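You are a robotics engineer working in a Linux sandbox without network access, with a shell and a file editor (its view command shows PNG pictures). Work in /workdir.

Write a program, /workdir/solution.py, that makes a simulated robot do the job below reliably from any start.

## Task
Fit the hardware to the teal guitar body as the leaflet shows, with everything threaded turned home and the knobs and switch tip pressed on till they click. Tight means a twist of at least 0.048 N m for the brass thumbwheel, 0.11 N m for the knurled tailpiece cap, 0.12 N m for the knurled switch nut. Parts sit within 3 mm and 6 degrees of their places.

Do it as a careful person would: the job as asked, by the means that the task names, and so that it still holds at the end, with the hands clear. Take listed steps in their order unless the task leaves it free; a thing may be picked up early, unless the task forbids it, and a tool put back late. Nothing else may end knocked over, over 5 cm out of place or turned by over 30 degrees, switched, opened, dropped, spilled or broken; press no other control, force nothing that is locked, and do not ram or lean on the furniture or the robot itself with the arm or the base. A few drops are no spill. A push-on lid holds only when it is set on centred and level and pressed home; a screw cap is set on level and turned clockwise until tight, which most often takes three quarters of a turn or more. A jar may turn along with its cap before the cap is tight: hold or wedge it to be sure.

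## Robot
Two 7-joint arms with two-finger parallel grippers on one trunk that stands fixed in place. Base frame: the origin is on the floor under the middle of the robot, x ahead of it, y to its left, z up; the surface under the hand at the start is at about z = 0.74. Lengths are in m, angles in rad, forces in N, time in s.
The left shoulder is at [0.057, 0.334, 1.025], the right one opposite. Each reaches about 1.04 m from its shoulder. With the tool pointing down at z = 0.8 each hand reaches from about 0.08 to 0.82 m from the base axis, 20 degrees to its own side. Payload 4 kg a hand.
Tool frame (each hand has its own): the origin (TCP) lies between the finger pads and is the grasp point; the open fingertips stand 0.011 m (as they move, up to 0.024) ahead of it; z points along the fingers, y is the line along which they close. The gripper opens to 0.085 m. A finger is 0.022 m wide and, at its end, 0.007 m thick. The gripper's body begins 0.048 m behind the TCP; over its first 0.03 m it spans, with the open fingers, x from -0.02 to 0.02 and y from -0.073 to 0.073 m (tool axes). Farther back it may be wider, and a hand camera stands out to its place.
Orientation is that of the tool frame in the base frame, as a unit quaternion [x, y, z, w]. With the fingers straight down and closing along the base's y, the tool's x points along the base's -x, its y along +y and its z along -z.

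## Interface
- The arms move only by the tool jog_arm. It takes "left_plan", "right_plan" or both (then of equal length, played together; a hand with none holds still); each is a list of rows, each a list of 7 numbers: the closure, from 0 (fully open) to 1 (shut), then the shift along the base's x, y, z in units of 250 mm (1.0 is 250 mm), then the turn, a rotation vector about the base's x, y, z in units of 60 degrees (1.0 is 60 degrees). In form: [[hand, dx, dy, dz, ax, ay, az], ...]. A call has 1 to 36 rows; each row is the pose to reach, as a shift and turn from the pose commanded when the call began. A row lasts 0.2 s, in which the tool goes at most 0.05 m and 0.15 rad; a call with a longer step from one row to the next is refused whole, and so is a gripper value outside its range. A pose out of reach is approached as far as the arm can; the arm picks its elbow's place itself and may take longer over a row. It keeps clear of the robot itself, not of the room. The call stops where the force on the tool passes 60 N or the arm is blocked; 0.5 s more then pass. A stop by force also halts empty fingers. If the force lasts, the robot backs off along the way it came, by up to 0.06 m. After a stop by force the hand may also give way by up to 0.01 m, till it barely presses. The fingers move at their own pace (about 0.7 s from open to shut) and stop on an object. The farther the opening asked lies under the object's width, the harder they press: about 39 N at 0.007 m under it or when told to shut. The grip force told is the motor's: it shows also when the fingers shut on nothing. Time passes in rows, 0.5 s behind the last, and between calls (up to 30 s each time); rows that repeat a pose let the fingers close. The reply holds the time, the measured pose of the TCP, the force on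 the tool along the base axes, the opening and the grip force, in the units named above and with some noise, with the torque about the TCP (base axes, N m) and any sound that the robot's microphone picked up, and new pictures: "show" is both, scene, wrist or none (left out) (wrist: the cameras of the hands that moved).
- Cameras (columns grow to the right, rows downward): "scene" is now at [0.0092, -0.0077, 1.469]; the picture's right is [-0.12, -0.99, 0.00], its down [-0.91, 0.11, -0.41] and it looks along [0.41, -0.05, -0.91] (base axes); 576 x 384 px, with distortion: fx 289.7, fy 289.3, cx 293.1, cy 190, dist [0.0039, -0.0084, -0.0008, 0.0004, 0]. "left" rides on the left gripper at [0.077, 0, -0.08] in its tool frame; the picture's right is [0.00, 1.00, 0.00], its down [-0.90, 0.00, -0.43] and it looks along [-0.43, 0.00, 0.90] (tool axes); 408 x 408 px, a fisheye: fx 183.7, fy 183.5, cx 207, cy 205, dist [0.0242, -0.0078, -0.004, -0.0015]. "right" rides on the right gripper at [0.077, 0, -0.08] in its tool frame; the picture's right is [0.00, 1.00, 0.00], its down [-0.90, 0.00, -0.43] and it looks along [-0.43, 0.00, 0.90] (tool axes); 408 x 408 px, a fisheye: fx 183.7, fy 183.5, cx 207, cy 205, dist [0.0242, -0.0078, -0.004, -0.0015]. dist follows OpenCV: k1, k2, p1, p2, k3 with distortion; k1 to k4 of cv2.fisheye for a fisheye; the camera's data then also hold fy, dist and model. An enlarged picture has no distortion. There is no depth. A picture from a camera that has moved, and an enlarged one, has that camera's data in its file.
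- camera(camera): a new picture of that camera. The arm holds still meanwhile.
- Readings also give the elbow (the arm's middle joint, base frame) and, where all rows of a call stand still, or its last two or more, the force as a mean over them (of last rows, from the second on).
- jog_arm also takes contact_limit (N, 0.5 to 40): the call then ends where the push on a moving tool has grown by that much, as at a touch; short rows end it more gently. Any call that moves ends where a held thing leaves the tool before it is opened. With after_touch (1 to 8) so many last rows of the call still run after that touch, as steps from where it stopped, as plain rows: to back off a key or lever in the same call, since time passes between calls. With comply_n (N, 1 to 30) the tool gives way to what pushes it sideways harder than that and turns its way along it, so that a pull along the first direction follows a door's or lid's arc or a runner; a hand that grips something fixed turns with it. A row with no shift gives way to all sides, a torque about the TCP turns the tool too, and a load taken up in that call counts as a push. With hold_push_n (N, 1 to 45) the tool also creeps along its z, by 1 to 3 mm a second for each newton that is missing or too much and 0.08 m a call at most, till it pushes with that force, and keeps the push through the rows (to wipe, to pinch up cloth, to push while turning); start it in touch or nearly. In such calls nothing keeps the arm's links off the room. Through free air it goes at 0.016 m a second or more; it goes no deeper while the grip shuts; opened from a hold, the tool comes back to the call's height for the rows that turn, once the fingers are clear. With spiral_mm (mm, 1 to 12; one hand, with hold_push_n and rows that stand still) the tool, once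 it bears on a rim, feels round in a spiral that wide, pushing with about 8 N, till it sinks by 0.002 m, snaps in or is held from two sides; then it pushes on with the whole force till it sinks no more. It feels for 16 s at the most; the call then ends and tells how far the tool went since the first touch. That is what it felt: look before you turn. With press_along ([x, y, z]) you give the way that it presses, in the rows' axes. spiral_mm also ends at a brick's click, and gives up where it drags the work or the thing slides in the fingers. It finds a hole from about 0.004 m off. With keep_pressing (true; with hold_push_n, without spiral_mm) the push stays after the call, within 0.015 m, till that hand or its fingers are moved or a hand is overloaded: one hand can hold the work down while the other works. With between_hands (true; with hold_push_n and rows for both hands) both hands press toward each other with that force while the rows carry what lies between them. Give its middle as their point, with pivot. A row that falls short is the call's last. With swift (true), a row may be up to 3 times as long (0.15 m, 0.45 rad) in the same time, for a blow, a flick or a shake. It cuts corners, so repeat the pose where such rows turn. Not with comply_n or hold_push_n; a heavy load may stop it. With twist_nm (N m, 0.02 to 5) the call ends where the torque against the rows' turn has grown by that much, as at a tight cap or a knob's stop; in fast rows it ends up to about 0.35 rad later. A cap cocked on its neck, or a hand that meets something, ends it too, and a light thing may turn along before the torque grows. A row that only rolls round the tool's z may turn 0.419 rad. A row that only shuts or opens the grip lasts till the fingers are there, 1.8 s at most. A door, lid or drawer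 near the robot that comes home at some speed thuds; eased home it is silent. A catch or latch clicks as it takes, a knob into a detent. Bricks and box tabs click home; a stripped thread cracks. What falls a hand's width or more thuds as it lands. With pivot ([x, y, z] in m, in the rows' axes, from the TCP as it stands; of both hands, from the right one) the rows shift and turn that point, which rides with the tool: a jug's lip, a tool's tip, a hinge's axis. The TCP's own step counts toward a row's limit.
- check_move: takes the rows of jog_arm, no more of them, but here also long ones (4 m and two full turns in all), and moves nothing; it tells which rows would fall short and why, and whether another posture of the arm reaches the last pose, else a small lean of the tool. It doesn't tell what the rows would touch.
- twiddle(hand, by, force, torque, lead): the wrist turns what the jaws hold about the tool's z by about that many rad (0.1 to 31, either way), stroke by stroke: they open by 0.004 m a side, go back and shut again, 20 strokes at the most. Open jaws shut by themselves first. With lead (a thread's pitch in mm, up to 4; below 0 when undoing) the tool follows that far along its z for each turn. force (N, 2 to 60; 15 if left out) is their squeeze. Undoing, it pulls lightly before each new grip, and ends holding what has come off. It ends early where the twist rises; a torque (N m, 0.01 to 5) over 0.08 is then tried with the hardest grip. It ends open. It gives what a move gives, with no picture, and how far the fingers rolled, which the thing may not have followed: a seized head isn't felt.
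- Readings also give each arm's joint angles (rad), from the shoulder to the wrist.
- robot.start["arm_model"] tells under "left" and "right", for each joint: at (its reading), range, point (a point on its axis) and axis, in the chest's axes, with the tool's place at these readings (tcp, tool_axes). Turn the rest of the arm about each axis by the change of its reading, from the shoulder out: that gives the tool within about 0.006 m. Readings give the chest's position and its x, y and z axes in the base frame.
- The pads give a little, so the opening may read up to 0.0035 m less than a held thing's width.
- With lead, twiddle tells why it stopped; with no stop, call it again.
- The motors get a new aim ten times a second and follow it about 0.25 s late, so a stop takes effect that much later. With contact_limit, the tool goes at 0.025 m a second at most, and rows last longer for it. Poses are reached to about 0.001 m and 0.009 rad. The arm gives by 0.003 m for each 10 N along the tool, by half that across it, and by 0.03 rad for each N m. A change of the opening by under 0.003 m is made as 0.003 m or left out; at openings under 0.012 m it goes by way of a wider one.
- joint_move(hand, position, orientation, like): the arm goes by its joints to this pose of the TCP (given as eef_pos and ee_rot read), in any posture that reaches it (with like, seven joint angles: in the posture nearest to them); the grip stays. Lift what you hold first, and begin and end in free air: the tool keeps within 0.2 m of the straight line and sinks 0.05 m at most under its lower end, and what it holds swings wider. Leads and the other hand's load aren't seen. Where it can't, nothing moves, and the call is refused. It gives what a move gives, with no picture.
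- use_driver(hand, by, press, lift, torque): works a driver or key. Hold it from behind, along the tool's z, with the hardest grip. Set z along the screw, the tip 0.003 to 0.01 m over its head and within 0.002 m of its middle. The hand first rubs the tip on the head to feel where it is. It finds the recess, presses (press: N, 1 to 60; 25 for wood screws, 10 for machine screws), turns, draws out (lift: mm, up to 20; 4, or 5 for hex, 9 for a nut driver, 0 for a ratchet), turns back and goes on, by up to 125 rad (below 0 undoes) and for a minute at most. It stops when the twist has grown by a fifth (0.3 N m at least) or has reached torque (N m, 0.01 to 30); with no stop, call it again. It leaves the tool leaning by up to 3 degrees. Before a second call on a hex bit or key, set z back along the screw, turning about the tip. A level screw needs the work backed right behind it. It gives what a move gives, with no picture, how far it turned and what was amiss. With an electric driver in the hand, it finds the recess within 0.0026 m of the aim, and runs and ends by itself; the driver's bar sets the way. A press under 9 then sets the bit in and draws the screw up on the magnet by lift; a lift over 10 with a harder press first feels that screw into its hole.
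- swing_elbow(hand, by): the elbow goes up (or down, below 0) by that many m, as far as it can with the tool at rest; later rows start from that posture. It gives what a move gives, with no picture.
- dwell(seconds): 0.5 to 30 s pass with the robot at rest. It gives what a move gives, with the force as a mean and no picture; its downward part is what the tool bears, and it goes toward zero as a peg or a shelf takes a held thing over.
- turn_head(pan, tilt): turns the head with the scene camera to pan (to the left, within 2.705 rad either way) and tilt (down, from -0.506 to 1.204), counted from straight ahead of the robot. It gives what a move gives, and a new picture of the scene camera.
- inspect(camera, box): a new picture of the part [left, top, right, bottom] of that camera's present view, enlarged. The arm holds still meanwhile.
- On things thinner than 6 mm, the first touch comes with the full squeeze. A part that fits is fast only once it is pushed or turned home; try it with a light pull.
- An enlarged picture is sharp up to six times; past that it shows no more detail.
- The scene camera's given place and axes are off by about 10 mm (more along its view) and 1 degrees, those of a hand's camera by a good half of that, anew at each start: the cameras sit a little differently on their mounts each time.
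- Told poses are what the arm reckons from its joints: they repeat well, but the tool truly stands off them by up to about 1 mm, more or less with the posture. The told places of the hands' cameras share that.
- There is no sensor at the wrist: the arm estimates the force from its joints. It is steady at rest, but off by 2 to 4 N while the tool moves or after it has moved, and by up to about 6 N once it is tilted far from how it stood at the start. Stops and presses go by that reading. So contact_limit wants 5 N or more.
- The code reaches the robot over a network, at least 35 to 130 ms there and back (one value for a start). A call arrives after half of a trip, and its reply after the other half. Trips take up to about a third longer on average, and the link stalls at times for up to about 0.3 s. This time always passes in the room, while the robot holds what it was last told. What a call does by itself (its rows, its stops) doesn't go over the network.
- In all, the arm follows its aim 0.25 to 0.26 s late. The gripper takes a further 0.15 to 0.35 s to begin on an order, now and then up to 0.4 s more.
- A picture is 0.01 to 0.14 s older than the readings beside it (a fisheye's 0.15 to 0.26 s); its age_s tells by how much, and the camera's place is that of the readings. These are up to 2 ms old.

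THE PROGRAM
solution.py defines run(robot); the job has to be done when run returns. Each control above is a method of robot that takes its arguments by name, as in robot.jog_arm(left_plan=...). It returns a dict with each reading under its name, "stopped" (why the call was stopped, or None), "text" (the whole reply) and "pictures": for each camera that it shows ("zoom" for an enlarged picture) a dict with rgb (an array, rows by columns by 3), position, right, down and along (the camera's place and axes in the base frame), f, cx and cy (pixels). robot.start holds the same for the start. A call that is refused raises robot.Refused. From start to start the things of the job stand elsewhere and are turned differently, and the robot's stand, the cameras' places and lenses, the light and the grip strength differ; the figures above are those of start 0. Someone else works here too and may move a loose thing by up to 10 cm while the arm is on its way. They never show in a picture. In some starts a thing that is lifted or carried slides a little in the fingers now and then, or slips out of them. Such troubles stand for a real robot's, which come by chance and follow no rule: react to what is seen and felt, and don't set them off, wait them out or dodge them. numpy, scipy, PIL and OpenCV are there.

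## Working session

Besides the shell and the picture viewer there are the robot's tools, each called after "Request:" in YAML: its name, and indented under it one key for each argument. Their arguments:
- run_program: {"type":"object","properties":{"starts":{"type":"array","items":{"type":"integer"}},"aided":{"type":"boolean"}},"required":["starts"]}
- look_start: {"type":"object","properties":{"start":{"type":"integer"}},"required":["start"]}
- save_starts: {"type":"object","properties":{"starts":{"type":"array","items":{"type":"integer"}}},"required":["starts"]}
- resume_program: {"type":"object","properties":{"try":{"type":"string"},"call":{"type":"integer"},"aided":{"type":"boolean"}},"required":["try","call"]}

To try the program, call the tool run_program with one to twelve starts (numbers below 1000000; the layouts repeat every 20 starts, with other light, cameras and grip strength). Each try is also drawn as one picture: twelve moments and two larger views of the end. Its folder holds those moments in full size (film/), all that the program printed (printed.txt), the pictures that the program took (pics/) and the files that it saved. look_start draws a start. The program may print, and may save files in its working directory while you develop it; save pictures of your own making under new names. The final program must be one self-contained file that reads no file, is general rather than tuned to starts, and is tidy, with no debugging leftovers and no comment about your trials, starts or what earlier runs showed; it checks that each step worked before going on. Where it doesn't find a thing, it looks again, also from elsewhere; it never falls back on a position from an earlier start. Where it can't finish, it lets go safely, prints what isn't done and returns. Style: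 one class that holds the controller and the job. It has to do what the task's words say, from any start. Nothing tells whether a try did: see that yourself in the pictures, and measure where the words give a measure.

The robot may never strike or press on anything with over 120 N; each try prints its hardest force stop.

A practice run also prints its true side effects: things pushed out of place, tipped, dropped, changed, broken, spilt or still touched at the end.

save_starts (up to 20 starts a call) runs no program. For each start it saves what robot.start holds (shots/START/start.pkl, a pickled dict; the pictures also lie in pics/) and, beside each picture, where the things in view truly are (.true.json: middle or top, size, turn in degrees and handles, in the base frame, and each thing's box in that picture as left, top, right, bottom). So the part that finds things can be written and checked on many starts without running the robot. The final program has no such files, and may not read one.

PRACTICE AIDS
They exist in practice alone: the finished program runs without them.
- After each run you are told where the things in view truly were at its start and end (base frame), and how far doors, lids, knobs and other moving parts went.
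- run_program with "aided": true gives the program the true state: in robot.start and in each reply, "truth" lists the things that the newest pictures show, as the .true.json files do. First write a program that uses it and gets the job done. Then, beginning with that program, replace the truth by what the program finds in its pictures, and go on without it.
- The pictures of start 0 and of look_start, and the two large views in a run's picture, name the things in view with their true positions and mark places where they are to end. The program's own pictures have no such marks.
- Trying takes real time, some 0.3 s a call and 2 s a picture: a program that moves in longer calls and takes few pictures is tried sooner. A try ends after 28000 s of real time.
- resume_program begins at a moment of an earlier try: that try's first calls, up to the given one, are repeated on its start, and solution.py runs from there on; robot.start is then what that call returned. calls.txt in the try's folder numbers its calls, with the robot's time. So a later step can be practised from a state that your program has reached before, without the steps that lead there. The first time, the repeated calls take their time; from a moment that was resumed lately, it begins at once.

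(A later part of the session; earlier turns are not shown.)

```bash
cd /workdir; cat src/motion.py
```

```text
# ---------------------------------------------------------------- the arms and their holds

HANDS = ("left", "right")
SIDE = {"left": 1, "right": -1}
SHOULDER = {"left": np.array([57.0, 334.0, 1025.0]), "right": np.array([57.0, -334.0, 1025.0])}
UPPER_ARM, FOREARM, WRIST = 421.0, 314.0, 309.0
DOWN = spin(x=math.pi)
FULL_OPEN = 85.0
NUDGE = 20.0
CAMERA_MOUNT = shift(77, 0, -80) @ spin(y=-0.4451) @ spin(z=math.pi / 2)


def upright(p, yaw=0.0, lean=0.0):
    """The tool pointing down at p, its camera toward `yaw`; a lean above 0 brings the camera lower."""
    return placed(spin(z=yaw) @ spin(y=lean) @ DOWN, p)


def split_yaw(T):
    """A tool's yaw, and the turn that then tips it from straight down."""
    q = Rotation.from_matrix((T @ DOWN)[:3, :3]).as_quat()
    yaw = wrap(2 * math.atan2(q[2], q[3]))
    return yaw, turn_of(spin(z=-yaw) @ T @ DOWN)


def easy_yaw(hand, p):
    """The yaw that leaves the wrist's last joint in the middle of its range."""
    return heading(p - SHOULDER[hand]) - 0.3 * SIDE[hand]


def to_wrist(hand, T):
    return T[:3, 3] - WRIST * T[:3, 2] - SHOULDER[hand]


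def within_reach(hand, T, spare=0.0):
    """T, moved toward the shoulder or away from it till the arm is neither stretched out nor folded up."""
    reach = to_wrist(hand, T)
    least, most = (math.sqrt(max(stretch ** 2 - reach[2] ** 2, 0)) for stretch in (270 + spare, 730 - spare))
    return shift(*(reach[:2] * (np.clip(norm(reach[:2]), least, most) / norm(reach[:2]) - 1))) @ T


def strain(hand, T):
    """How awkward a pose of the tool is for the arm."""
    reach = to_wrist(hand, T)
    stretch = norm(reach)
    if not 275 < stretch < 726:
        return math.inf
    out = reach / stretch
    over = UP - out * out[2]
    cos = (stretch ** 2 + FOREARM ** 2 - UPPER_ARM ** 2) / (2 * stretch * FOREARM)
    forearm = (cos * out - math.sqrt(1 - cos ** 2) * over / norm(over)) @ T[:3, :3]
    bend, wound = math.acos(np.clip(forearm[2], -1, 1)), abs(wrap(heading(forearm) + 0.3 * SIDE[hand]))
    return (0.3 * max(stretch - 700, 0) + 0.05 * max(340 - stretch, 0) + 0.3 * wound + 8 * max(wound - 2.2, 0)
            + 12 * max(0.5 - bend, bend - 1.8, 0))


def righted(kind, T, up=UP):
    """The pose of a part that looks the same upside down, taken with its top toward `up`."""
    return T @ shift(z=kind.height) @ spin(x=math.pi) if kind.flips and T[:3, 2] @ up < 0 else T


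def landing(kind, in_hand, width):
    """How best to lean a hand that sets a part down: the way up in the tool's frame, the tilt left, and a cost."""
    axis, length = in_hand[:3, 2], in_hand[:3, 0] * (not kind.round)
    start = unit(length * length[2] - UP)
    slant, way = math.acos(np.clip(axis @ start, -1, 1)), unit(axis - start * (axis @ start) + (1e-6, 0, 0))
    turns = np.linspace(0, min(slant, np.interp(way[0], (-0.9, -0.3, 0.3, 0.9), (0.52, 0.95, 0.95, 1.19))), 18)
    ups = np.outer(np.cos(turns), start) + np.outer(np.sin(turns), way)
    leans = np.arccos(np.clip(-ups[:, 2], -1, 1))
    corners = gripper_boxes(width + 3)[:, list(np.ndindex(2, 2, 2)), np.arange(3)].reshape(-1, 3)
    falls = np.maximum((outline_of(kind, in_hand) @ ups.T).min(axis=0) - (corners @ ups.T).min(axis=0) + 0.5, 0)
    tilts = np.degrees(slant - turns)
    costs = np.where(tilts <= kind.rights, 3 * tilts / kind.rights, 14 + np.abs(tilts - 90) / 8) + 1.5 * leans + 1.2 * falls
    best = costs.argmin()
    return Record(up=ups[best], tilt=tilts[best], fall=falls[best], cost=costs[best])


def faces_of(kind):
    """The pairs of walls that the pads can take: the turn that faces them, their span, half sizes and middle height."""
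    (a, b), rise, middle = kind.half, (kind.wall[1] - kind.wall[0]) / 2, sum(kind.wall) / 2
    if kind.round:
        return [(spin(z=t), kind.span, (0, rise), middle) for t in np.arange(24) * math.pi / 12]
    faces = [(spin(z=t), kind.span, (a, rise), middle) for t in (0, math.pi)]
    faces += [(spin(x=t), kind.height - 0.3, (a, b), kind.height / 2) for t in (math.pi / 2, -math.pi / 2)]
    return faces + [(spin(z=t), 2 * a - 0.4, (b, rise), middle) for t in (math.pi / 2, -math.pi / 2) if a < 36]


def grasps_of(kind, T):
    """The ways to take a part from above, with their costs; a `direct` one lets it go straight to its place."""
    grasps = []
    for (face, span, halves, middle), quarter, pitch in itertools.product(faces_of(kind), range(4), (0, 12, -12, 24, -24, 36, -36)):
        base, lean = shift(z=middle) @ face @ spin(y=quarter * math.pi / 2), spin(y=math.radians(pitch))
        finger = lean @ shift(z=tip_reach(span)) @ DOWN
        across, deep = halves[::-1] if quarter % 2 else halves
        rise = (T @ base @ finger)[2, :3]
        if rise[2] > -0.75 or (quarter and abs(rise[1]) > (0.15 if kind.round else 0.5)):
            continue
        direct, best = base[2, 2] > 0.9 and abs(pitch) <= 24, kind.bite if base[2, 2] > 0.9 else 8
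        cost = 12 * abs(rise[1]) * kind.round + 2 * max(-rise[0], 0) + abs(pitch) / (5 if direct else 24) + 2.5 * (span > 60)
        for along in (x for x in (0, 2, -2, 4, -4, 7, -7, 16, -16) if abs(x) <= across + 7 and (abs(x) != 2 or quarter)):
            for bite in [best] + [b for b in (9, 7, 5, 4, 3, 2.2, 1.6) if b < best - 0.5]:
                hold = base @ shift(along, 0, deep - bite) @ finger
                price = cost + abs(along) / 8 + 0.5 * max(abs(along) - across, 0) + 0.3 * (best - bite) + 8 / bite - 8 / best
                price += 0 if direct else 10 + landing(kind, inverse(hold), span).cost
                grasps += [Record(tool=T @ hold, widths=(span + 2 * gap, span), direct=direct, cost=price + more)
                           for gap, more in ((5, 0), (2.2, 1.5))]
    return grasps


def between_pads(kind, T):
    """A part's pose in the tool's frame once the pads have squared and centred it."""
    middle, axes = middle_of(kind, T) * (1, 0, 1), T[:3, :3]
    if kind.round:
        turn = np.cross(axes[:, 2], axes[:, 2] * (1, 0, 1))
    else:
        face = axes[:, np.abs(axes[1]).argmax()]
        turn = np.cross(face, (0, np.sign(face[1]), 0))
    return placed(pose(turn=turn) @ T, middle) @ shift(z=-kind.height / 2)


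class Setback(Exception):
    """A step didn't come out as it should."""


class GuitarJob:
    """Drives the robot and does the job."""

    def __init__(self, robot):
        self.robot, self.state = robot, robot.start
        self.fisheye = {h: lens_of(robot.start["pictures"][h]) for h in HANDS}
        self.correction = {h: np.eye(4) for h in HANDS}
        self.bias = {h: np.zeros(3) for h in HANDS}
        self.aim = {h: self.tool(h) for h in HANDS}
        self.closure, self.held = dict.fromkeys(HANDS, 0.0), dict.fromkeys(HANDS)
        self.moved_at, self.clicks, self.working, self.cramped = -1.0, 0, set(HANDS), set()
        self.table = 740.0
        self.body, self.nudged = shift(470, 40, self.table + BODY_HEIGHT), np.zeros(3)
        self.boards, self.fixtures, self.mirages, self.dropped = {}, [], [], None
        self.seats = leaflet_steps()
        self.parts = [Record(kind=seat.kind, pose=None, last_pose=None, in_hand=None, sided=False, misses=0, searches=0) for seat in self.seats]

    # ------------------------------------------------------------ moving

    def call(self, name, **arguments):
        try:
            return getattr(self.robot, name)(**arguments)
        except self.robot.Refused as refusal:
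            raise Setback(f"the robot refused a call: {refusal}") from refusal

    def act(self, name, **arguments):
        self.state = self.call(name, **arguments)
        self.moved_at = self.state["time"]
        self.clicks += any(line.startswith("heard") and "snap" in line for line in self.state["text"].splitlines())
        self.note_reply(name)
        return self.state["stopped"]

    def rest(self, seconds=0.5):
        self.state = self.call("dwell", seconds=seconds)

    def tool(self, hand):
        T = shift(*(1000 * np.array(self.state[hand + "_eef_pos"]) + self.bias[hand]))
        T[:3, :3] = Rotation.from_quat(self.state[hand + "_ee_rot"]).as_matrix()
        return T

    def width(self, hand):
        return 1000 * self.state[hand + "_width"]

    def jog(self, hand, poses, closures=None, **options):
        """Plays poses as rows, which count from the pose last aimed at. Tells why it was stopped, if it was."""
        start = self.aim[hand]
        rows = [[closure, *((T[:3, 3] - start[:3, 3]) / 250), *(turn_of(T @ inverse(start)) * 3 / math.pi)]
                for T, closure in zip(poses, closures or [self.closure[hand]] * len(poses))]
        stopped = self.act("jog_arm", **{hand + "_plan": rows}, **options)
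        self.aim[hand] = self.tool(hand) if stopped else poses[-1]
        if stopped and self.held[hand] and not self.holding(hand):
            raise Setback(f"the {self.held[hand].kind.name} slipped out of the fingers")
        return stopped

    def feel(self, hand, goal, step=2.5, tries=3):
        """Goes straight toward a pose, slowly, till something pushes back. Tells how far short the tool stays.

        The force reading is rough, so a stop far short of the pose is believed only if the tool gets no farther.
        """
        start = self.aim[hand]
        way = goal[:3, 3] - start[:3, 3]
        count = min(max(math.ceil(norm(way) / step), math.ceil(norm(turn_of(goal @ inverse(start))) / 0.03), 1), 36)
        stopped = self.jog(hand, [between(start, goal, (i + 1) / count) for i in range(count)], contact_limit=6.0)
        short = float((goal[:3, 3] - self.tool(hand)[:3, 3]) @ unit(way))
        if stopped and "row's line" in stopped:
            self.aim[hand] = between(goal, start, short / max(norm(way), 1e-6))
        return self.feel(hand, goal, step, tries - 1) if tries > 1 and 3.5 < short < norm(way) - 1.5 else short

    def path(self, hand, goals, pace):
        """Eased rows through the goals, turning the way round that keeps the wrist off its stops."""
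        here = self.aim[hand]
        yaw, tip = split_yaw(here)
        wound = easy_yaw(hand, here[:3, 3]) - SIDE[hand] * self.state[hand + "_joint angles"][6]
        knots = [np.r_[here[:3, 3], wound + wrap(yaw - wound), tip]]
        for T in goals:
            yaw, tip = split_yaw(T)
            centre = knots[-1][3] if abs(wrap(yaw - knots[-1][3])) < 0.15 else easy_yaw(hand, T[:3, 3])
            knots.append(np.r_[T[:3, 3], centre + wrap(yaw - centre), tip])
        knots = np.array(knots)
        steps = np.diff(knots, axis=0)
        turns = np.abs(steps[:, 3]) + np.linalg.norm(steps[:, 4:], axis=1)
        marks = np.r_[0, np.cumsum(np.maximum(np.linalg.norm(steps[:, :3], axis=1) / (47 * pace), turns / 0.14) + 1e-6)]
        count = math.ceil(marks[-1] + 0.9) if marks[-1] > 0.3 else 1
        speeds = np.minimum(1, 0.55 * np.minimum(np.arange(count) + 1, count - np.arange(count)))
        along = np.cumsum(speeds) / speeds.sum() * marks[-1]
        rows = np.column_stack([np.interp(along, marks, column) for column in knots.T])
        return [placed(spin(z=row[3]) @ pose(turn=row[4:]) @ DOWN, row[:3]) for row in rows]

    def move(self, hand, *goals, pace=1.0):
        """Goes through free air."""
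        poses = self.path(hand, goals, pace)
        while poses:
            count = next((i for i, T in enumerate(poses[:36]) if norm(turn_of(T @ inverse(self.aim[hand]))) > 2.8), 36)
            stopped = self.jog(hand, poses[:count])
            if stopped:
                raise Setback(f"the {hand} arm was stopped: {stopped}")
            poses = poses[count:]
        miss = self.tool(hand) @ inverse(self.aim[hand])
        off = norm(self.tool(hand)[:3, 3] - self.aim[hand][:3, 3]) + 100 * norm(turn_of(miss))
        self.aim[hand] = between(self.aim[hand], self.tool(hand), 0.5 if off < 5 else 1)
        if off > 15:
            self.cramped.add(hand)
            raise Setback(f"the {hand} arm fell {off:.0f} mm short")

    def open_to(self, hand, width):
        """Sets the opening that the fingers take with the next move."""
        self.closure[hand] = float(np.clip(1 - width / FULL_OPEN, 0, 1))

    def grip(self, hand, width):
        self.open_to(hand, width)
        self.jog(hand, [self.aim[hand]])

    def holding(self, hand):
        part = self.held[hand]
        if part is None or self.state[hand + "_grasp_force"] < 1.2:
            return False
        return (6 if part.kind is PAD else part.span - 3) < self.width(hand) < part.span + 2.4

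    # ------------------------------------------------------------ keeping clear

    def prisms(self, skip):
        """What stands on the bench: outlines, their heights, and the extra berth that each is given."""
        found = [prism(outline_of_solids(BOARD, T)) for T in self.boards.values()] + self.fixtures
        found += [prism(outline_of_solids(CABINET, shift(*T[:3, 3]))) for hand, T in self.boards.items() if hand == "right"]
        found.append((apply(self.body, OUTLINE)[:, :2], self.body[2, 3], 3.0))
        found += [prism(outline_of_solids([s], self.body), 1.5) for s in FITTINGS]
        return found + [prism(outline_of(p.kind, p.pose)) for p in self.parts if p.pose is not None and p is not skip]

    def headroom(self, clouds, margins, skip=None):
        """For each margin, how high each cloud of points stands over whatever is on the bench within it."""
        spots = np.vstack(clouds)[:, :2]
        low, prisms, rooms = spots.min(axis=0), sorted(self.prisms(skip), key=lambda entry: entry[1]), []
        cells = [tuple(np.round(cloud[:, :2] - low).astype(int).T) for cloud in clouds]
        for margin in margins:
            relief = np.full(np.ceil(spots.max(axis=0) - low).astype(int) + 1, self.table, np.float32)
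            for outline, top, berth in prisms:
                corners = [np.int32((outline - low)[:, ::-1] * 8)]
                cv2.fillPoly(relief, corners, float(top), shift=3)
                cv2.polylines(relief, corners, True, float(top), max(int(2 * (margin + berth)), 1), shift=3)
            rooms.append([(cloud[:, 2] - relief[cell]).min() for cloud, cell in zip(clouds, cells)])
        return np.array(rooms)

    def bulk(self, hand):
        """Points on a hand and on what it holds, in the tool's frame."""
        held = self.held[hand]
        if held is None:
            return gripper_skin(FULL_OPEN * (1 - self.closure[hand]))
        return np.vstack([gripper_skin(held.span), outline_of(held.kind, held.in_hand)])

    def raised(self, hand, T, room, margin=8.0):
        """T, or as far above it as gives the hand and its load that much room below."""
        return shift(z=max(room - self.headroom([apply(T, self.bulk(hand))], [margin]).min(), 0)) @ T

    def travel(self, hand, goal):
        """Goes up, across and down to a pose, over all that stands on the way."""
        here, bulk = self.aim[hand], self.bulk(hand)
        floor = max(here[2, 3], goal[2, 3])
        ends = [placed(T, (*T[:2, 3], floor)) for T in (here, goal)]
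        clouds = [apply(T, bulk[::3]) for T in ends + self.path(hand, ends, 0.4)[::2] if abs(T[2, 3] - floor) < 1]
        far = norm(goal[:2, 3] - here[:2, 3]) > 130 or norm(turn_of(goal @ inverse(here))) > 0.2
        rise = max((25 if far else 10) - self.headroom(clouds, [20 if far else 6]).min(), 0)
        self.move(hand, *(within_reach(hand, shift(z=rise) @ T) for T in ends), goal)

    def carry(self, hand, goal):
        """Takes a held part to a pose, slowly and low over whatever it passes, so that it can't fall far."""
        here, bulk = self.aim[hand], self.bulk(hand)
        poses = [here] + [within_reach(hand, T, 3) for T in self.path(hand, [goal], 0.25)]
        spots = np.array([T[:3, 3] for T in poses])
        room = 13 + self.held[hand].kind.half[0] / 6
        needs = spots[:, 2] + room - self.headroom([apply(T, bulk) for T in poses], [14])[0]
        along = np.cumsum(np.r_[0, np.linalg.norm(np.diff(spots[:, :2], axis=0), axis=1) + 3])
        heights = (needs - 0.8 * np.abs(along - along[:, None])).max(axis=1)
        self.move(hand, *(within_reach(hand, placed(T, (*T[:2, 3], z))) for T, z in zip(poses, heights)), goal, pace=0.5)

    def back_off(self, hand, distance=25.0):
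        """Draws the hand back along its fingers, even if it has to be started twice."""
        goal = within_reach(hand, self.aim[hand] @ shift(z=-distance))
        if self.jog(hand, self.path(hand, [goal], 0.25)):
            self.move(hand, goal, pace=0.25)

    def choose(self, hand, options, skip=None):
        """The cheapest of some poses of the tool in which the hand fits among the things, open as wide as each says."""
        for option in options:
            option.cost += strain(hand, option.tool)
        options, best = sorted(options, key=lambda option: option.cost), Record(cost=math.inf)
        skins = {widths: np.vstack([gripper_skin(w) for w in widths]) for widths in {option.widths for option in options}}
        while options and options[0].cost < best.cost:
            some, options = options[:80], options[80:]
            rooms = self.headroom([apply(option.tool, skins[option.widths]) for option in some], (0.5, 1.5, 3, 6), skip)
            cramp = np.array([[6], [3], [1], [0]]) + np.where(rooms > -1.2, 3 * np.maximum(-rooms, 0), np.inf)
            for option, cost in zip(some, cramp.min(axis=0)):
                option.cost += cost
            best = min([best] + some, key=lambda option: option.cost)
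        return best if best.cost < math.inf else None

    def park(self, hand):
        self.travel(hand, upright((380, self.body[1, 3] * 0.5 + SIDE[hand] * 440, self.table + 280)))
        self.working.discard(hand)

    def unwind(self, hand):
        """If an arm has got into an odd posture, takes it back into the one that it began in."""
        angles = self.state[hand + "_joint angles"]
        if hand in self.cramped or abs(angles[0]) > 2.2 or angles[5] < 0:
            spot = np.array([450, self.body[1, 3] * 0.5 + SIDE[hand] * 250, self.table + 300])
            high = within_reach(hand, placed(self.aim[hand], (*self.aim[hand][:2, 3], spot[2])), 20)
            self.jog(hand, self.path(hand, [high], 0.6))
            self.cramped.discard(hand)
            if self.tool(hand)[2, 3] > self.table + 200:
                orientation = Rotation.from_matrix(upright(spot, easy_yaw(hand, spot))[:3, :3]).as_quat()
                self.act("joint_move", hand=hand, position=(spot / 1000).tolist(), orientation=orientation.tolist(),
                         like=[*self.robot.start[hand + "_joint angles"][:6], 0.0])
                self.note("unwound", angles, self.state[hand + "_joint angles"])
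            self.aim[hand] = self.tool(hand)

    def take_turn(self, hand):
        """Gets the other hand out of the way."""
        for other in self.working - {hand}:
            self.park(other)
        self.working.add(hand)
        self.unwind(hand)
```

```bash
cd /workdir; cat src/grasp.py src/see.py
```

```text
    # ------------------------------------------------------------ picking up and setting down

    def plan_grasp(self, hand, part):
        return self.choose(hand, grasps_of(part.kind, part.pose), part)

    def lose(self, part):
        if part.pose is not None:
            part.last_pose = part.pose
        part.pose = None

    def locate(self, part, views, search):
        """Brings a loose part's pose up to date from close views, or gives it up as lost."""
        kind, floors = part.kind, floors_for(part.kind, self.floors(part.pose[:3, 3]))
        centre = shift(*middle_of(kind, part.pose))
        link = inverse(centre) @ part.pose
        seen = [sight(view, kind.solids, part.pose, ("thing", link), 2.0) for view in views]
        turns = [spin(z=a) for a in np.radians(np.arange(-12, 13, 3) if tilt_of(link) > 0.3 or not kind.round else [0])]
        moved = best_move(seen, {"thing": centre}, "thing", turns, lattice(search, search, 2, 1.0), 0.8) @ link
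        near = [z for z in floors if abs(z - outline_of(kind, part.pose)[:, 2].min()) < 12] or floors
        others = [(p.kind.solids, p.pose) for p in self.parts if p is not part and p.pose is not None
                  and norm(p.pose[:3, 3] - centre[:3, 3]) < kind.half[0] + p.kind.half[0] + 5]
        pose, fit = max((settle(kind, T, views, near, others) for T in (part.pose, moved)), key=lambda found: found[1])
        self.note("examined", kind.name, middle_of(kind, pose), middle_of(kind, pose) - centre[:3, 3], "tilt", math.degrees(tilt_of(pose)), "fit", fit, "colour", off_colour(kind, colour_of(kind, pose, views)))
        self.show("examine", views, [(kind.solids, pose)])
        fit -= 0.25 * off_colour(kind, colour_of(kind, pose, views))
        if fit < max(0.62 - 0.06 * part.searches, 0.45):
            self.mirages.append((kind, centre[:3, 3]))
            part.misses += 1
            self.lose(part)
            raise Setback(f"the {kind.name} isn't where it was expected")
        part.last_pose = part.pose if part.sided else part.last_pose
        part.pose = self.as_it_fell(part, pose)

    def pick(self, hand, part):
        """Takes up a loose part. Tells whether it is held so that it can go straight to its place."""
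        kind = part.kind
        grasp = self.plan_grasp(hand, part)
        yaw = split_yaw(grasp.tool)[0] if grasp and part.misses % 2 == 0 else easy_yaw(hand, part.pose[:3, 3]) + 0.8 * math.sin(2 * part.misses)
        self.open_to(hand, grasp.widths[0] if grasp else FULL_OPEN)
        views = self.views_round(hand, outline_of(kind, part.pose), yaw, 12)
        self.locate(part, views, 9)
        grasp = self.plan_grasp(hand, part)
        if grasp is None:
            self.make_room(hand, part)
            raise Setback(f"there was no room for the fingers at the {kind.name}")
        self.open_to(hand, grasp.widths[0])
        depth = tip_reach(grasp.widths[1]) - outline_of(kind, inverse(grasp.tool) @ part.pose)[:, 2].min()
        self.travel(hand, self.raised(hand, grasp.tool @ shift(z=-depth - 7), 3, 2))
        views = [self.look(hand, outline_of(kind, part.pose), 10)]
        pose, fit = max((fit_part(kind, part.pose, views, STEADY, (reach, reach * 0.7, 1.2, 0.7, 0.5)) for reach in (1.5, 3.5)),
                        key=lambda found: found[1])
        self.note("hover", middle_of(kind, pose) - middle_of(kind, part.pose), "fit", fit, "yaw, tip", split_yaw(grasp.tool), "cost", grasp.cost, grasp.widths, grasp.direct, "depth", depth)
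        self.show("hover", views[-1:], [(kind.solids, pose)])
        if fit < 0.45:
            part.misses += 1
            if fit < 0.25:
                self.lose(part)
            raise Setback(f"the {kind.name} has moved")
        goal, part.pose = pose @ inverse(part.pose) @ grasp.tool, pose
        short = self.feel(hand, goal, 4)
        if short > max(min(depth / 3, 3), 1.8):
            part.misses += 1
            raise Setback(f"the fingers met something above the {kind.name}")
        self.grip(hand, 0)
        self.note("gripped", self.width(hand), self.state[hand + "_grasp_force"], "short", short, twist_of(inverse(goal) @ self.tool(hand)) * [1, 1, 1, 57, 57, 57])
        part.in_hand, part.span = between_pads(kind, inverse(self.tool(hand)) @ pose), grasp.widths[1]
        self.held[hand], part.pose, part.last_pose = part, None, pose
        if not self.holding(hand):
            part.misses += 1
            raise Setback(f"the fingers missed the {kind.name}")
        if abs(middle_of(kind, pose)[2] - kind.height / 2 - self.table - BOARD_HEIGHT - STAND_HEIGHT) < 2 and kind.height < 7:
            self.fixtures.append(prism(apply(pose, kind.outline * (0.8, 0.8, 0))))
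        self.move(hand, shift(z=10) @ self.aim[hand], pace=0.2)
        return grasp.direct

    def fit_held(self, hand, view):
        """Finds how a part truly sits in the fingers. Tells how far that is from what was thought."""
        part = self.held[hand]
        kind, centre = part.kind, shift(*middle_of(part.kind, part.in_hand))
        link, solids = inverse(centre) @ part.in_hand, kind.solids
        if kind is PAD:
            solids = [block(*np.where(np.abs(part.in_hand[1, :2]) > 0.7, view.width / 2, kind.half), 0.5, 0, kind.wall[1])]

        def sighting(at):
            return [sight(view, solids, view.tool @ at @ link, (view.tool, "held", link), 1.0)]

        def fitted(start, spread):
            found = {"held": start}
            for reaches in ((2, 1.5), (1, 0.7, 0.5)):
                seen = sighting(found["held"])
                found = adjust(seen, found, {"held": (start, np.array(spread))}, reaches)
            return found["held"] @ link, support(seen, found)

        yaw = 1e-4 if kind.round else 0.005
        in_hand, fit = fitted(centre, [1, 0.3, 0.3, 0.003, 0.02, yaw])
        turns = [spin(y=a) for a in np.radians(np.arange(-40, 41, 5 if kind.round else 2.5))]
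        slid = best_move(sighting(centre), {"held": centre}, "held", turns, lattice(14, 0, 10, 1.0), 0.6)
        slid, slid_fit = fitted(slid, [3, 0.5, 3, 0.01, 0.1, 2 * yaw])
        self.note("in hand", middle_of(kind, in_hand) - centre[:3, 3], np.degrees(turn_of(in_hand @ inverse(part.in_hand))), fit, "| slid", middle_of(kind, slid) - centre[:3, 3], np.degrees(turn_of(slid @ inverse(part.in_hand))), slid_fit, "w", self.width(hand))
        if slid_fit > fit + 0.06 + 0.25 * norm(turn_of(slid @ inverse(in_hand))):
            in_hand, fit = slid, slid_fit
        self.show("held", [view], [(solids, view.tool @ in_hand)])
        if fit < 0.45:
            raise Setback(f"the {kind.name} wasn't made out in the fingers")
        change = np.linalg.norm(outline_of(kind, in_hand) - outline_of(kind, part.in_hand), axis=1).max()
        part.in_hand = in_hand
        return change

    def let_go(self, hand, gap=4.0):
        part = self.held[hand]
        part.pose = self.tool(hand) @ part.in_hand
        self.grip(hand, part.span + 2 * gap)
        self.held[hand] = None
        self.back_off(hand)

    def set_down(self, hand):
        """Puts the held part on a free spot of its board, as nearly upright as the hand can lean."""
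        part, board = self.held[hand], self.boards[hand]
        kind, floor = part.kind, board[2, 3] + BOARD_HEIGHT
        plan = landing(kind, part.in_hand, part.span)
        turn = np.cross(plan.up, -UP)
        level = DOWN @ pose(turn=turn * math.acos(-plan.up[2]) / max(norm(turn), 1e-9))
        lying = level @ part.in_hand
        level = shift(*-middle_of(kind, lying)[:2], plan.fall - outline_of(kind, lying)[:, 2].min()) @ level
        spots = apply(board, lattice(120, 60, 0, 20.0) + (0, 0, BOARD_HEIGHT + 1))
        free = (self.headroom(list(spots[:, None]), kind.half[0] + np.arange(5, 50, 10)) > 0).sum(axis=0)
        costs = 3.0 * (5 - free) + 30 * (free == 0) + np.linalg.norm(spots - board[:3, 3], axis=1) / 60
        options = []
        for i, yaw in itertools.product(costs.argsort()[:16], np.arange(24) * math.pi / 12):
            tool = shift(*spots[i, :2], floor) @ spin(z=yaw) @ level
            turned = abs(wrap(heading((tool @ part.in_hand)[:3, 2]) - easy_yaw(hand, spots[i])))
            options.append(Record(tool=tool, widths=(part.span + 3,), cost=costs[i] + 2 * turned * (plan.tilt > kind.rights)))
        spot = self.choose(hand, options)
        if spot is None:
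            raise Setback(f"there is no room to set the {kind.name} down")
        self.note("setting down", kind.name, "lean", math.degrees(math.acos(-plan.up[2])), "tilt", plan.tilt, "fall", plan.fall, "yaw, tip", split_yaw(spot.tool), spot.tool[:3, 3], "cost", spot.cost)
        self.carry(hand, self.raised(hand, shift(z=12) @ spot.tool, 8, 2))
        short = self.feel(hand, shift(z=-1.5) @ spot.tool, 2)
        self.note("touched down", short, self.state[hand + "_joint angles"], self.width(hand))
        self.let_go(hand, 1.6 if abs(plan.up[1]) > 0.3 else 4)
        tilt = 0 if plan.tilt <= kind.rights else min(kind.rests, key=lambda rest: abs(rest - plan.tilt))
        part.pose = part.last_pose = lying_level(kind, part.pose, tilt, floor)

    def nudge_body(self, hand, spot, way):
        """Slides the body a little, pushing with the sides of the open fingers on its rim at a spot."""
        tips = (*spot[:2], self.table + 29 + tip_reach(50))
        options = [Record(tool=upright(tips - gap * way, heading(side * way)), widths=(50,), cost=gap / 4, gap=gap)
                   for side in (1, -1) for gap in (18, 22, 26)]
        start = self.choose(hand, options)
        if start is not None:
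            self.open_to(hand, 50)
            self.travel(hand, self.raised(hand, start.tool, 5, 14))
            self.move(hand, start.tool, pace=0.2)
            self.move(hand, shift(*(start.gap - 11 + NUDGE) * way) @ start.tool, pace=0.06)
            self.note("nudged", self.state[hand + "_ft_force"], start.gap)
            self.nudged += NUDGE * way
            self.move_body(shift(*NUDGE * way) @ self.body)
            self.move(hand, start.tool, pace=0.3)
            self.refind_body(hand)

    def make_room(self, hand, part):
        """Shifts what crowds a part: the body if that is right beside it, else the nearest loose neighbour."""
        middle = middle_of(part.kind, part.pose)
        way = (self.body[:3, 3] - middle) * (1, 1, 0)
        way /= norm(way)
        if 0 < beyond_rim(self.body, middle) < 32 and norm(self.nudged + NUDGE * way) < 1.6 * NUDGE:
            rim = next(spot for spot in middle + np.outer(np.arange(500), way) if beyond_rim(self.body, spot) < 0)
            return self.nudge_body(hand, rim, way)
        part.misses += 1
        for other in sorted(self.loose(), key=lambda p: math.inf if p.pose is None else norm(p.pose[:3, 3] - middle)):
            if other is not part and other.pose is not None and norm(other.pose[:3, 3] - middle) < 40 + other.kind.half[0]:
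                if self.plan_grasp(hand, other) and other.misses < 2:
                    other.misses += 1
                    self.pick(hand, other)
                    return self.set_down(hand)

    def loose(self):
        return [part for part in self.parts if not any(seat.part is part for seat in self.seats)]

    # ------------------------------------------------------------ looking

    def camera(self, hand):
        return self.tool(hand) @ CAMERA_MOUNT @ inverse(self.correction[hand])

    def look(self, hand, points=None, margin=8.0):
        """A picture from a hand's camera at rest, enlarged to the points if any are given."""
        if self.state["time"] - self.moved_at < 0.4:
            self.rest()
        if points is None:
            picture = self.call("camera", camera=hand)["pictures"][hand]
        else:
            seen, size = apply(inverse(self.camera(hand)), np.atleast_2d(points)), np.array(self.fisheye[hand].size)
            pixels = np.clip(project(self.fisheye[hand], seen), 0, size)
            pad = margin * self.fisheye[hand].fx / np.linalg.norm(seen, axis=1).min()
            half = np.clip(np.ptp(pixels, axis=0).max() / 2 + pad, 34, 140)
            middle = np.clip((pixels.min(axis=0) + pixels.max(axis=0)) / 2, half, size - half)
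            box = [int(round(v)) for v in (*(middle - half), *(middle + half))]
            picture = self.call("inspect", camera=hand, box=box)["pictures"]["zoom"]
        image, grain = prepare(picture["rgb"])
        told = camera_pose(picture)
        tool = told @ inverse(CAMERA_MOUNT)
        change = tool[:3, 3] - self.tool(hand)[:3, 3]
        self.bias[hand] += change
        self.aim[hand] = shift(*change) @ self.aim[hand]
        return Record(stop=self.moved_at, told=told, tool=tool, camera=told @ inverse(self.correction[hand]),
                      width=self.width(hand), lens=lens_of(picture), rgb=picture["rgb"], image=image, grain=grain)

    def station(self, hand, eye, yaw=0.0, lean=0.0):
        """Takes a hand's camera to `eye`, or as near as there is reach and room."""
        T = upright((0, 0, 0), yaw, lean)
        T = within_reach(hand, placed(T, np.array(eye, float) - apply(T, CAMERA_MOUNT[:3, 3])), 30)
        self.travel(hand, within_reach(hand, self.raised(hand, T, 15), 10))

    def views_round(self, hand, points, yaw, margin=8.0):
        """Enlarged views of some points from two places, the tool pointing down with that yaw."""
        middle, views = (points.min(axis=0) + points.max(axis=0)) / 2, []
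        for offset in ((-28, 50, 190), (12, -50, 190)):
            self.station(hand, middle + apply(spin(z=yaw), offset), yaw)
            views.append(self.look(hand, points, margin))
        return views

    def glimpse_body(self, view):
        """Lays the body's outline over what is teal in a wide picture: its pose and how well it fits."""
        cell, camera = 4.0, view.camera
        x, y = np.meshgrid(np.arange(100, 1000, cell), np.arange(-600, 600, cell), indexing="ij")
        pixels = project(view.lens, apply(inverse(camera), np.dstack([x, y, np.full(x.shape, self.table + 38)])))
        r, g, b = (sample(view.image, pixels) + 3).transpose(2, 0, 1)
        teal = np.clip((g / r - 1.15) / 0.25, 0, 1) * (b < 1.2 * g) * in_frame(view.lens, pixels)
        best = 0.0, None
        for yaw in np.radians(np.arange(0, 360, 3)):
            corners = apply(spin(z=yaw), OUTLINE)[:, 1::-1] / cell + 65
            shape = cv2.fillPoly(np.zeros((131, 131), np.float32), [np.int32(corners * 16)], 1.0, shift=4)
            template = (2 * shape - cv2.dilate(shape, np.ones((11, 11), np.uint8))) / shape.sum()
            match = cv2.filter2D(teal.astype(np.float32), -1, template, borderType=cv2.BORDER_CONSTANT)
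            i = np.unravel_index(match.argmax(), match.shape)
            if match[i] > best[0]:
                best = match[i], shift(x[i], y[i], self.table + BODY_HEIGHT) @ spin(z=yaw)
        return best

    def find_body(self, hand):
        for eye in ((480, 40, 1150), (420, 200, 1180), (420, -120, 1180), (620, 40, 1180)):
            self.station(hand, eye)
            share, T = self.glimpse_body(self.look(hand))
            if share > 0.55:
                return self.move_body(T)
        raise Setback("the guitar body wasn't found")

    def calibrate(self, hand):
        """Finds how the camera truly sits on the hand, from its own fingers and from the body's fittings."""
        fingers, views = [], []
        stops = (((55, -60, 230), 0.0, 85), ((110, 110, 290), 0.0, 50), ((-20, 50, 200), -0.9 * SIDE[hand], 16))
        for i, (eye, yaw, width) in enumerate(stops):
            self.open_to(hand, width)
            self.station(hand, apply(self.body, eye), yaw)
            self.rest(1.0)
            points, tangents = finger_edges(self.width(hand))
            view = self.look(hand, apply(self.tool(hand), points), 12)
            fingers.append(Record(view=view, points=points, tangents=tangents, chain=["camera", inverse(CAMERA_MOUNT)]))
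            for x, y, half in ((0, -105, 72), (-40, 5, 72), (-45, 122, 82)):
                views.append((self.look(hand, apply(self.body, (x, y, 0)), half), f"stop {i}"))
        priors = {"camera": (np.eye(4), [8] * 3 + [0.012] * 3)}
        found = {"camera": best_move(fingers, {"camera": np.eye(4)}, "camera", [np.eye(4)], lattice(15, 15, 18, 1.5), 1.0)}
        found = adjust(fingers, found, priors, (2, 1.5, 1, 0.7, 0.5))
        self.correction[hand] = found["camera"]

        def sightings():
            for view, _ in views:
                view.camera = view.told @ inverse(found["camera"])
            seen = [sight(view, BODY, found["body"], step=2.0) for view, _ in views]
            for s, (view, stop) in zip(seen, views):
                s.chain = ["camera", inverse(view.told), stop, "body"]
            return seen

        found.update({stop: np.eye(4) for _, stop in views}, body=self.body)
        turns = [spin(z=a) for a in np.radians(np.arange(-4.5, 4.6, 1.5))]
        found["body"] = best_move(sightings(), found, "body", turns, lattice(15, 15, 6, 3.0), 2.0)
        priors["body"] = (found["body"], [5, 5, 5, 1e-4, 1e-4, 0.05])
        found = adjust(fingers + sightings(), found, priors, (5, 4, 3, 2, 2, 1.5))
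        priors.update({stop: (np.eye(4), [0.1] * 3 + [1e-6] * 3) for _, stop in views})
        seen = sightings()
        found = adjust(fingers + seen, found, priors, (1.5, 1, 0.7, 0.5, 0.5))
        self.note("calibrated", hand, twist_of(found["camera"]) * [1, 1, 1, 200, 200, 200], twist_of(found["body"]), support(fingers, found), support(seen, found), [found[f"stop {i}"][:3, 3] for i in range(3)])
        if min(support(fingers, found), support(seen, found)) < 0.35:
            raise Setback(f"the {hand} camera couldn't be calibrated")
        self.correction[hand], self.body = found["camera"], found["body"]
        self.table = self.body[2, 3] - BODY_HEIGHT

    def move_body(self, T):
        """Takes a new pose for the body, and for all that is fitted to it."""
        for seat in self.seats:
            if seat.part:
                seat.part.pose = T @ inverse(self.body) @ seat.part.pose
        self.body = T

    def fitted(self, skip=None):
        return [(seat.kind.solids, seat.part.pose) for seat in self.seats if seat.part and seat is not skip]

    def fit_body(self, views, spot, radius, search, others=()):
        """The body's pose as the things round one spot on it give it, and how well the views bear it out."""
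        centre = self.body @ shift(*spot[:2])
        things = [(BODY, self.body)] + (self.fitted() if radius > 100 else [])

        def sightings(at):
            moved = at @ inverse(centre)
            covers = [(solids, moved @ T) for solids, T in self.fitted()]
            seen = []
            for view, (solids, T) in itertools.product(views, things):
                s = sight(view, solids, moved @ T, ("body", inverse(centre) @ T), 1.0 + radius // 100,
                          [*others, *covers] if solids is BODY else [*others, (BODY, moved @ self.body)])
                near = np.linalg.norm(apply(inverse(centre) @ T, s.points)[:, :2], axis=1) < radius
                s.points, s.tangents = s.points[near], s.tangents[near]
                seen.append(s)
            return seen

        seen, coarse = sightings(centre), search > 8
        turns = [spin(z=a) for a in np.radians(np.arange(-4.5, 4.6, 1.5) if coarse else [0])]
        start = best_move(seen, {"body": centre}, "body", turns, lattice(search, search, 0, 2 if coarse else 0.5), 1.5 if coarse else 0.3)
        priors = {"body": (start, [3, 3, 0.7, 1e-5, 1e-5, 0.03 if coarse else 0.003])}
        found = adjust(seen, {"body": start}, priors, (3, 2, 1.5) if coarse else (1.5, 1))
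        seen = sightings(found["body"])
        found = adjust(seen, found, priors, (1, 0.7, 0.5))
        return found["body"] @ inverse(centre) @ self.body, support(seen, found)

    def refind_body(self, hand):
        self.find_body(hand)
        views = []
        for eye in ((55, -60, 290), (20, 90, 290)):
            self.station(hand, apply(self.body, eye))
            views += [self.look(hand, apply(self.body, (-30, y, 0)), 105) for y in (-70, 100)]
        body, fit = self.fit_body(views, np.zeros(2), 250, 16)
        self.note("body refound", twist_of(body), fit)
        self.show("body", views, [(BODY, body)])
        if fit < 0.3:
            raise Setback("the guitar body wasn't made out")
        self.move_body(body)

    def survey(self, hand, low, high, height=370.0):
        """Enlarged pictures of a rectangle of the bench from three places above it."""
        counts = np.ceil((high - low) / 175 - 0.05).astype(int)
        size, views = (high - low) / counts, []
        for offset in ((0.055, -0.26), (0.055, 0.26), (-0.16, 0)):
            self.station(hand, (*((low + high) / 2 + height * np.array(offset)), self.table + height))
            for cell in np.ndindex(*counts):
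                corners = [(*(low + size * np.add(cell, c)), self.table + 12) for c in np.ndindex(2, 2)]
                views.append(self.look(hand, corners, 3))
        return views

    def side_of(self, hand):
        """The stretch of bench beside the body that holds a hand's parts."""
        near, far = (200, 510) if hand == "left" else (-545, -215)
        return self.body[:2, 3] + (-200, near), self.body[:2, 3] + (315, far)

    def floors(self, spot=None):
        over_body = spot is not None and beyond_rim(self.body, spot) < 130
        return [self.table, self.table + BOARD_HEIGHT] + [self.body[2, 3]] * over_body

    def possible(self, kind, T):
        """Whether a part could be there: borne by something, in nothing else, and not taken for one there before."""
        filling, middle = filling_of(kind, T), middle_of(kind, T)
        taken = inside(BODY, apply(inverse(self.body), filling), 0.5) * 2.5
        for part in self.parts:
            if part.pose is not None:
                taken += inside(part.kind.solids, apply(inverse(part.pose), filling), 0.5)
        errors = sum(other is kind and norm(middle - spot) < 5 for other, spot in self.mirages)
        return taken.mean() < 0.25 and errors < 2 and self.headroom([outline_of(kind, T)], [3]).min() < 11

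    def as_it_fell(self, part, T):
        """Which way up a part is that looks the same either way, judging by the way in which it has toppled."""
        if part.sided:
            axis = part.last_pose[:3, 2]
            return righted(part.kind, T, axis - 0.05 * UP * (axis @ (middle_of(part.kind, T) - middle_of(part.kind, part.last_pose))))
        return righted(part.kind, T, UP + 0.3 * unit(T[:3, 3] - self.boards[part.kind.hand][:3, 3]))

    def seek(self, chart, views, parts, floors, effort=0, least=0.38):
        """Gives those parts their poses that a survey shows."""
        for found in find_parts(chart, views, [part.kind for part in parts], floors, self.possible, effort, least):
            part = next(part for part in parts if part.kind is found.kind and part.pose is None)
            part.pose = self.as_it_fell(part, found.pose)
            self.note("found", part.kind.name, middle_of(part.kind, part.pose), "tilt", math.degrees(tilt_of(part.pose)), "fit", found.support, "effort", effort)

    def take_stock(self, hand):
        """Finds the board, the parts and the rag on one side."""
        low, high = self.side_of(hand)
        self.open_to(hand, FULL_OPEN)
        views = self.survey(hand, low, high)
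        chart = chart_of(views, low - 15, high + 15, self.table + 14)
        board, fit = find_board(chart, views, self.table)
        if fit < 0.3:
            raise Setback(f"the {hand} board wasn't found")
        self.boards[hand] = placed(board, (*board[:2, 3], self.table))
        self.fixtures += find_rag(views, low, high + (150, 0), self.table)
        self.seek(chart, views, [part for part in self.parts if part.kind.hand == hand and part.pose is None], self.floors())
        self.show("stock", views, [(p.kind.solids, p.pose) for p in self.parts if p.pose is not None and p.kind.hand == hand])

    def search(self, hand, part):
        """Looks for a part round where it was last seen, then farther, then all over; less fussily each time."""
        centre, height = self.body[:2, 3], 370 - 30 * (part.misses % 3)
        areas = [(*self.side_of(hand), height, 1), (centre + (-200, -20), centre + (230, 230), height, 1),
                 (centre + (-200, -230), centre + (230, 20), height, 1)]
        if part.last_pose is not None:
            spot = middle_of(part.kind, part.last_pose)[:2]
            areas = [(spot - r, spot + r, h, 2) for r, h in ((85, 270), (170, 340))] + areas
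        self.open_to(hand, FULL_OPEN)
        for low, high, height, most in areas:
            views = self.survey(hand, low, high, height)
            chart = chart_of(views, low - 15, high + 15, self.table + 14)
            for effort in range(1, most + 1):
                if part.pose is None:
                    self.seek(chart, views, [part], self.floors((low + high) / 2), effort, max(0.63 - 0.08 * part.searches, 0.38))
            self.show("search", views, [(part.kind.solids, part.pose)] * (part.pose is not None))
            if part.pose is not None:
                return
        part.misses += 1
        part.searches += 1
        raise Setback(f"the {part.kind.name} wasn't found")
```

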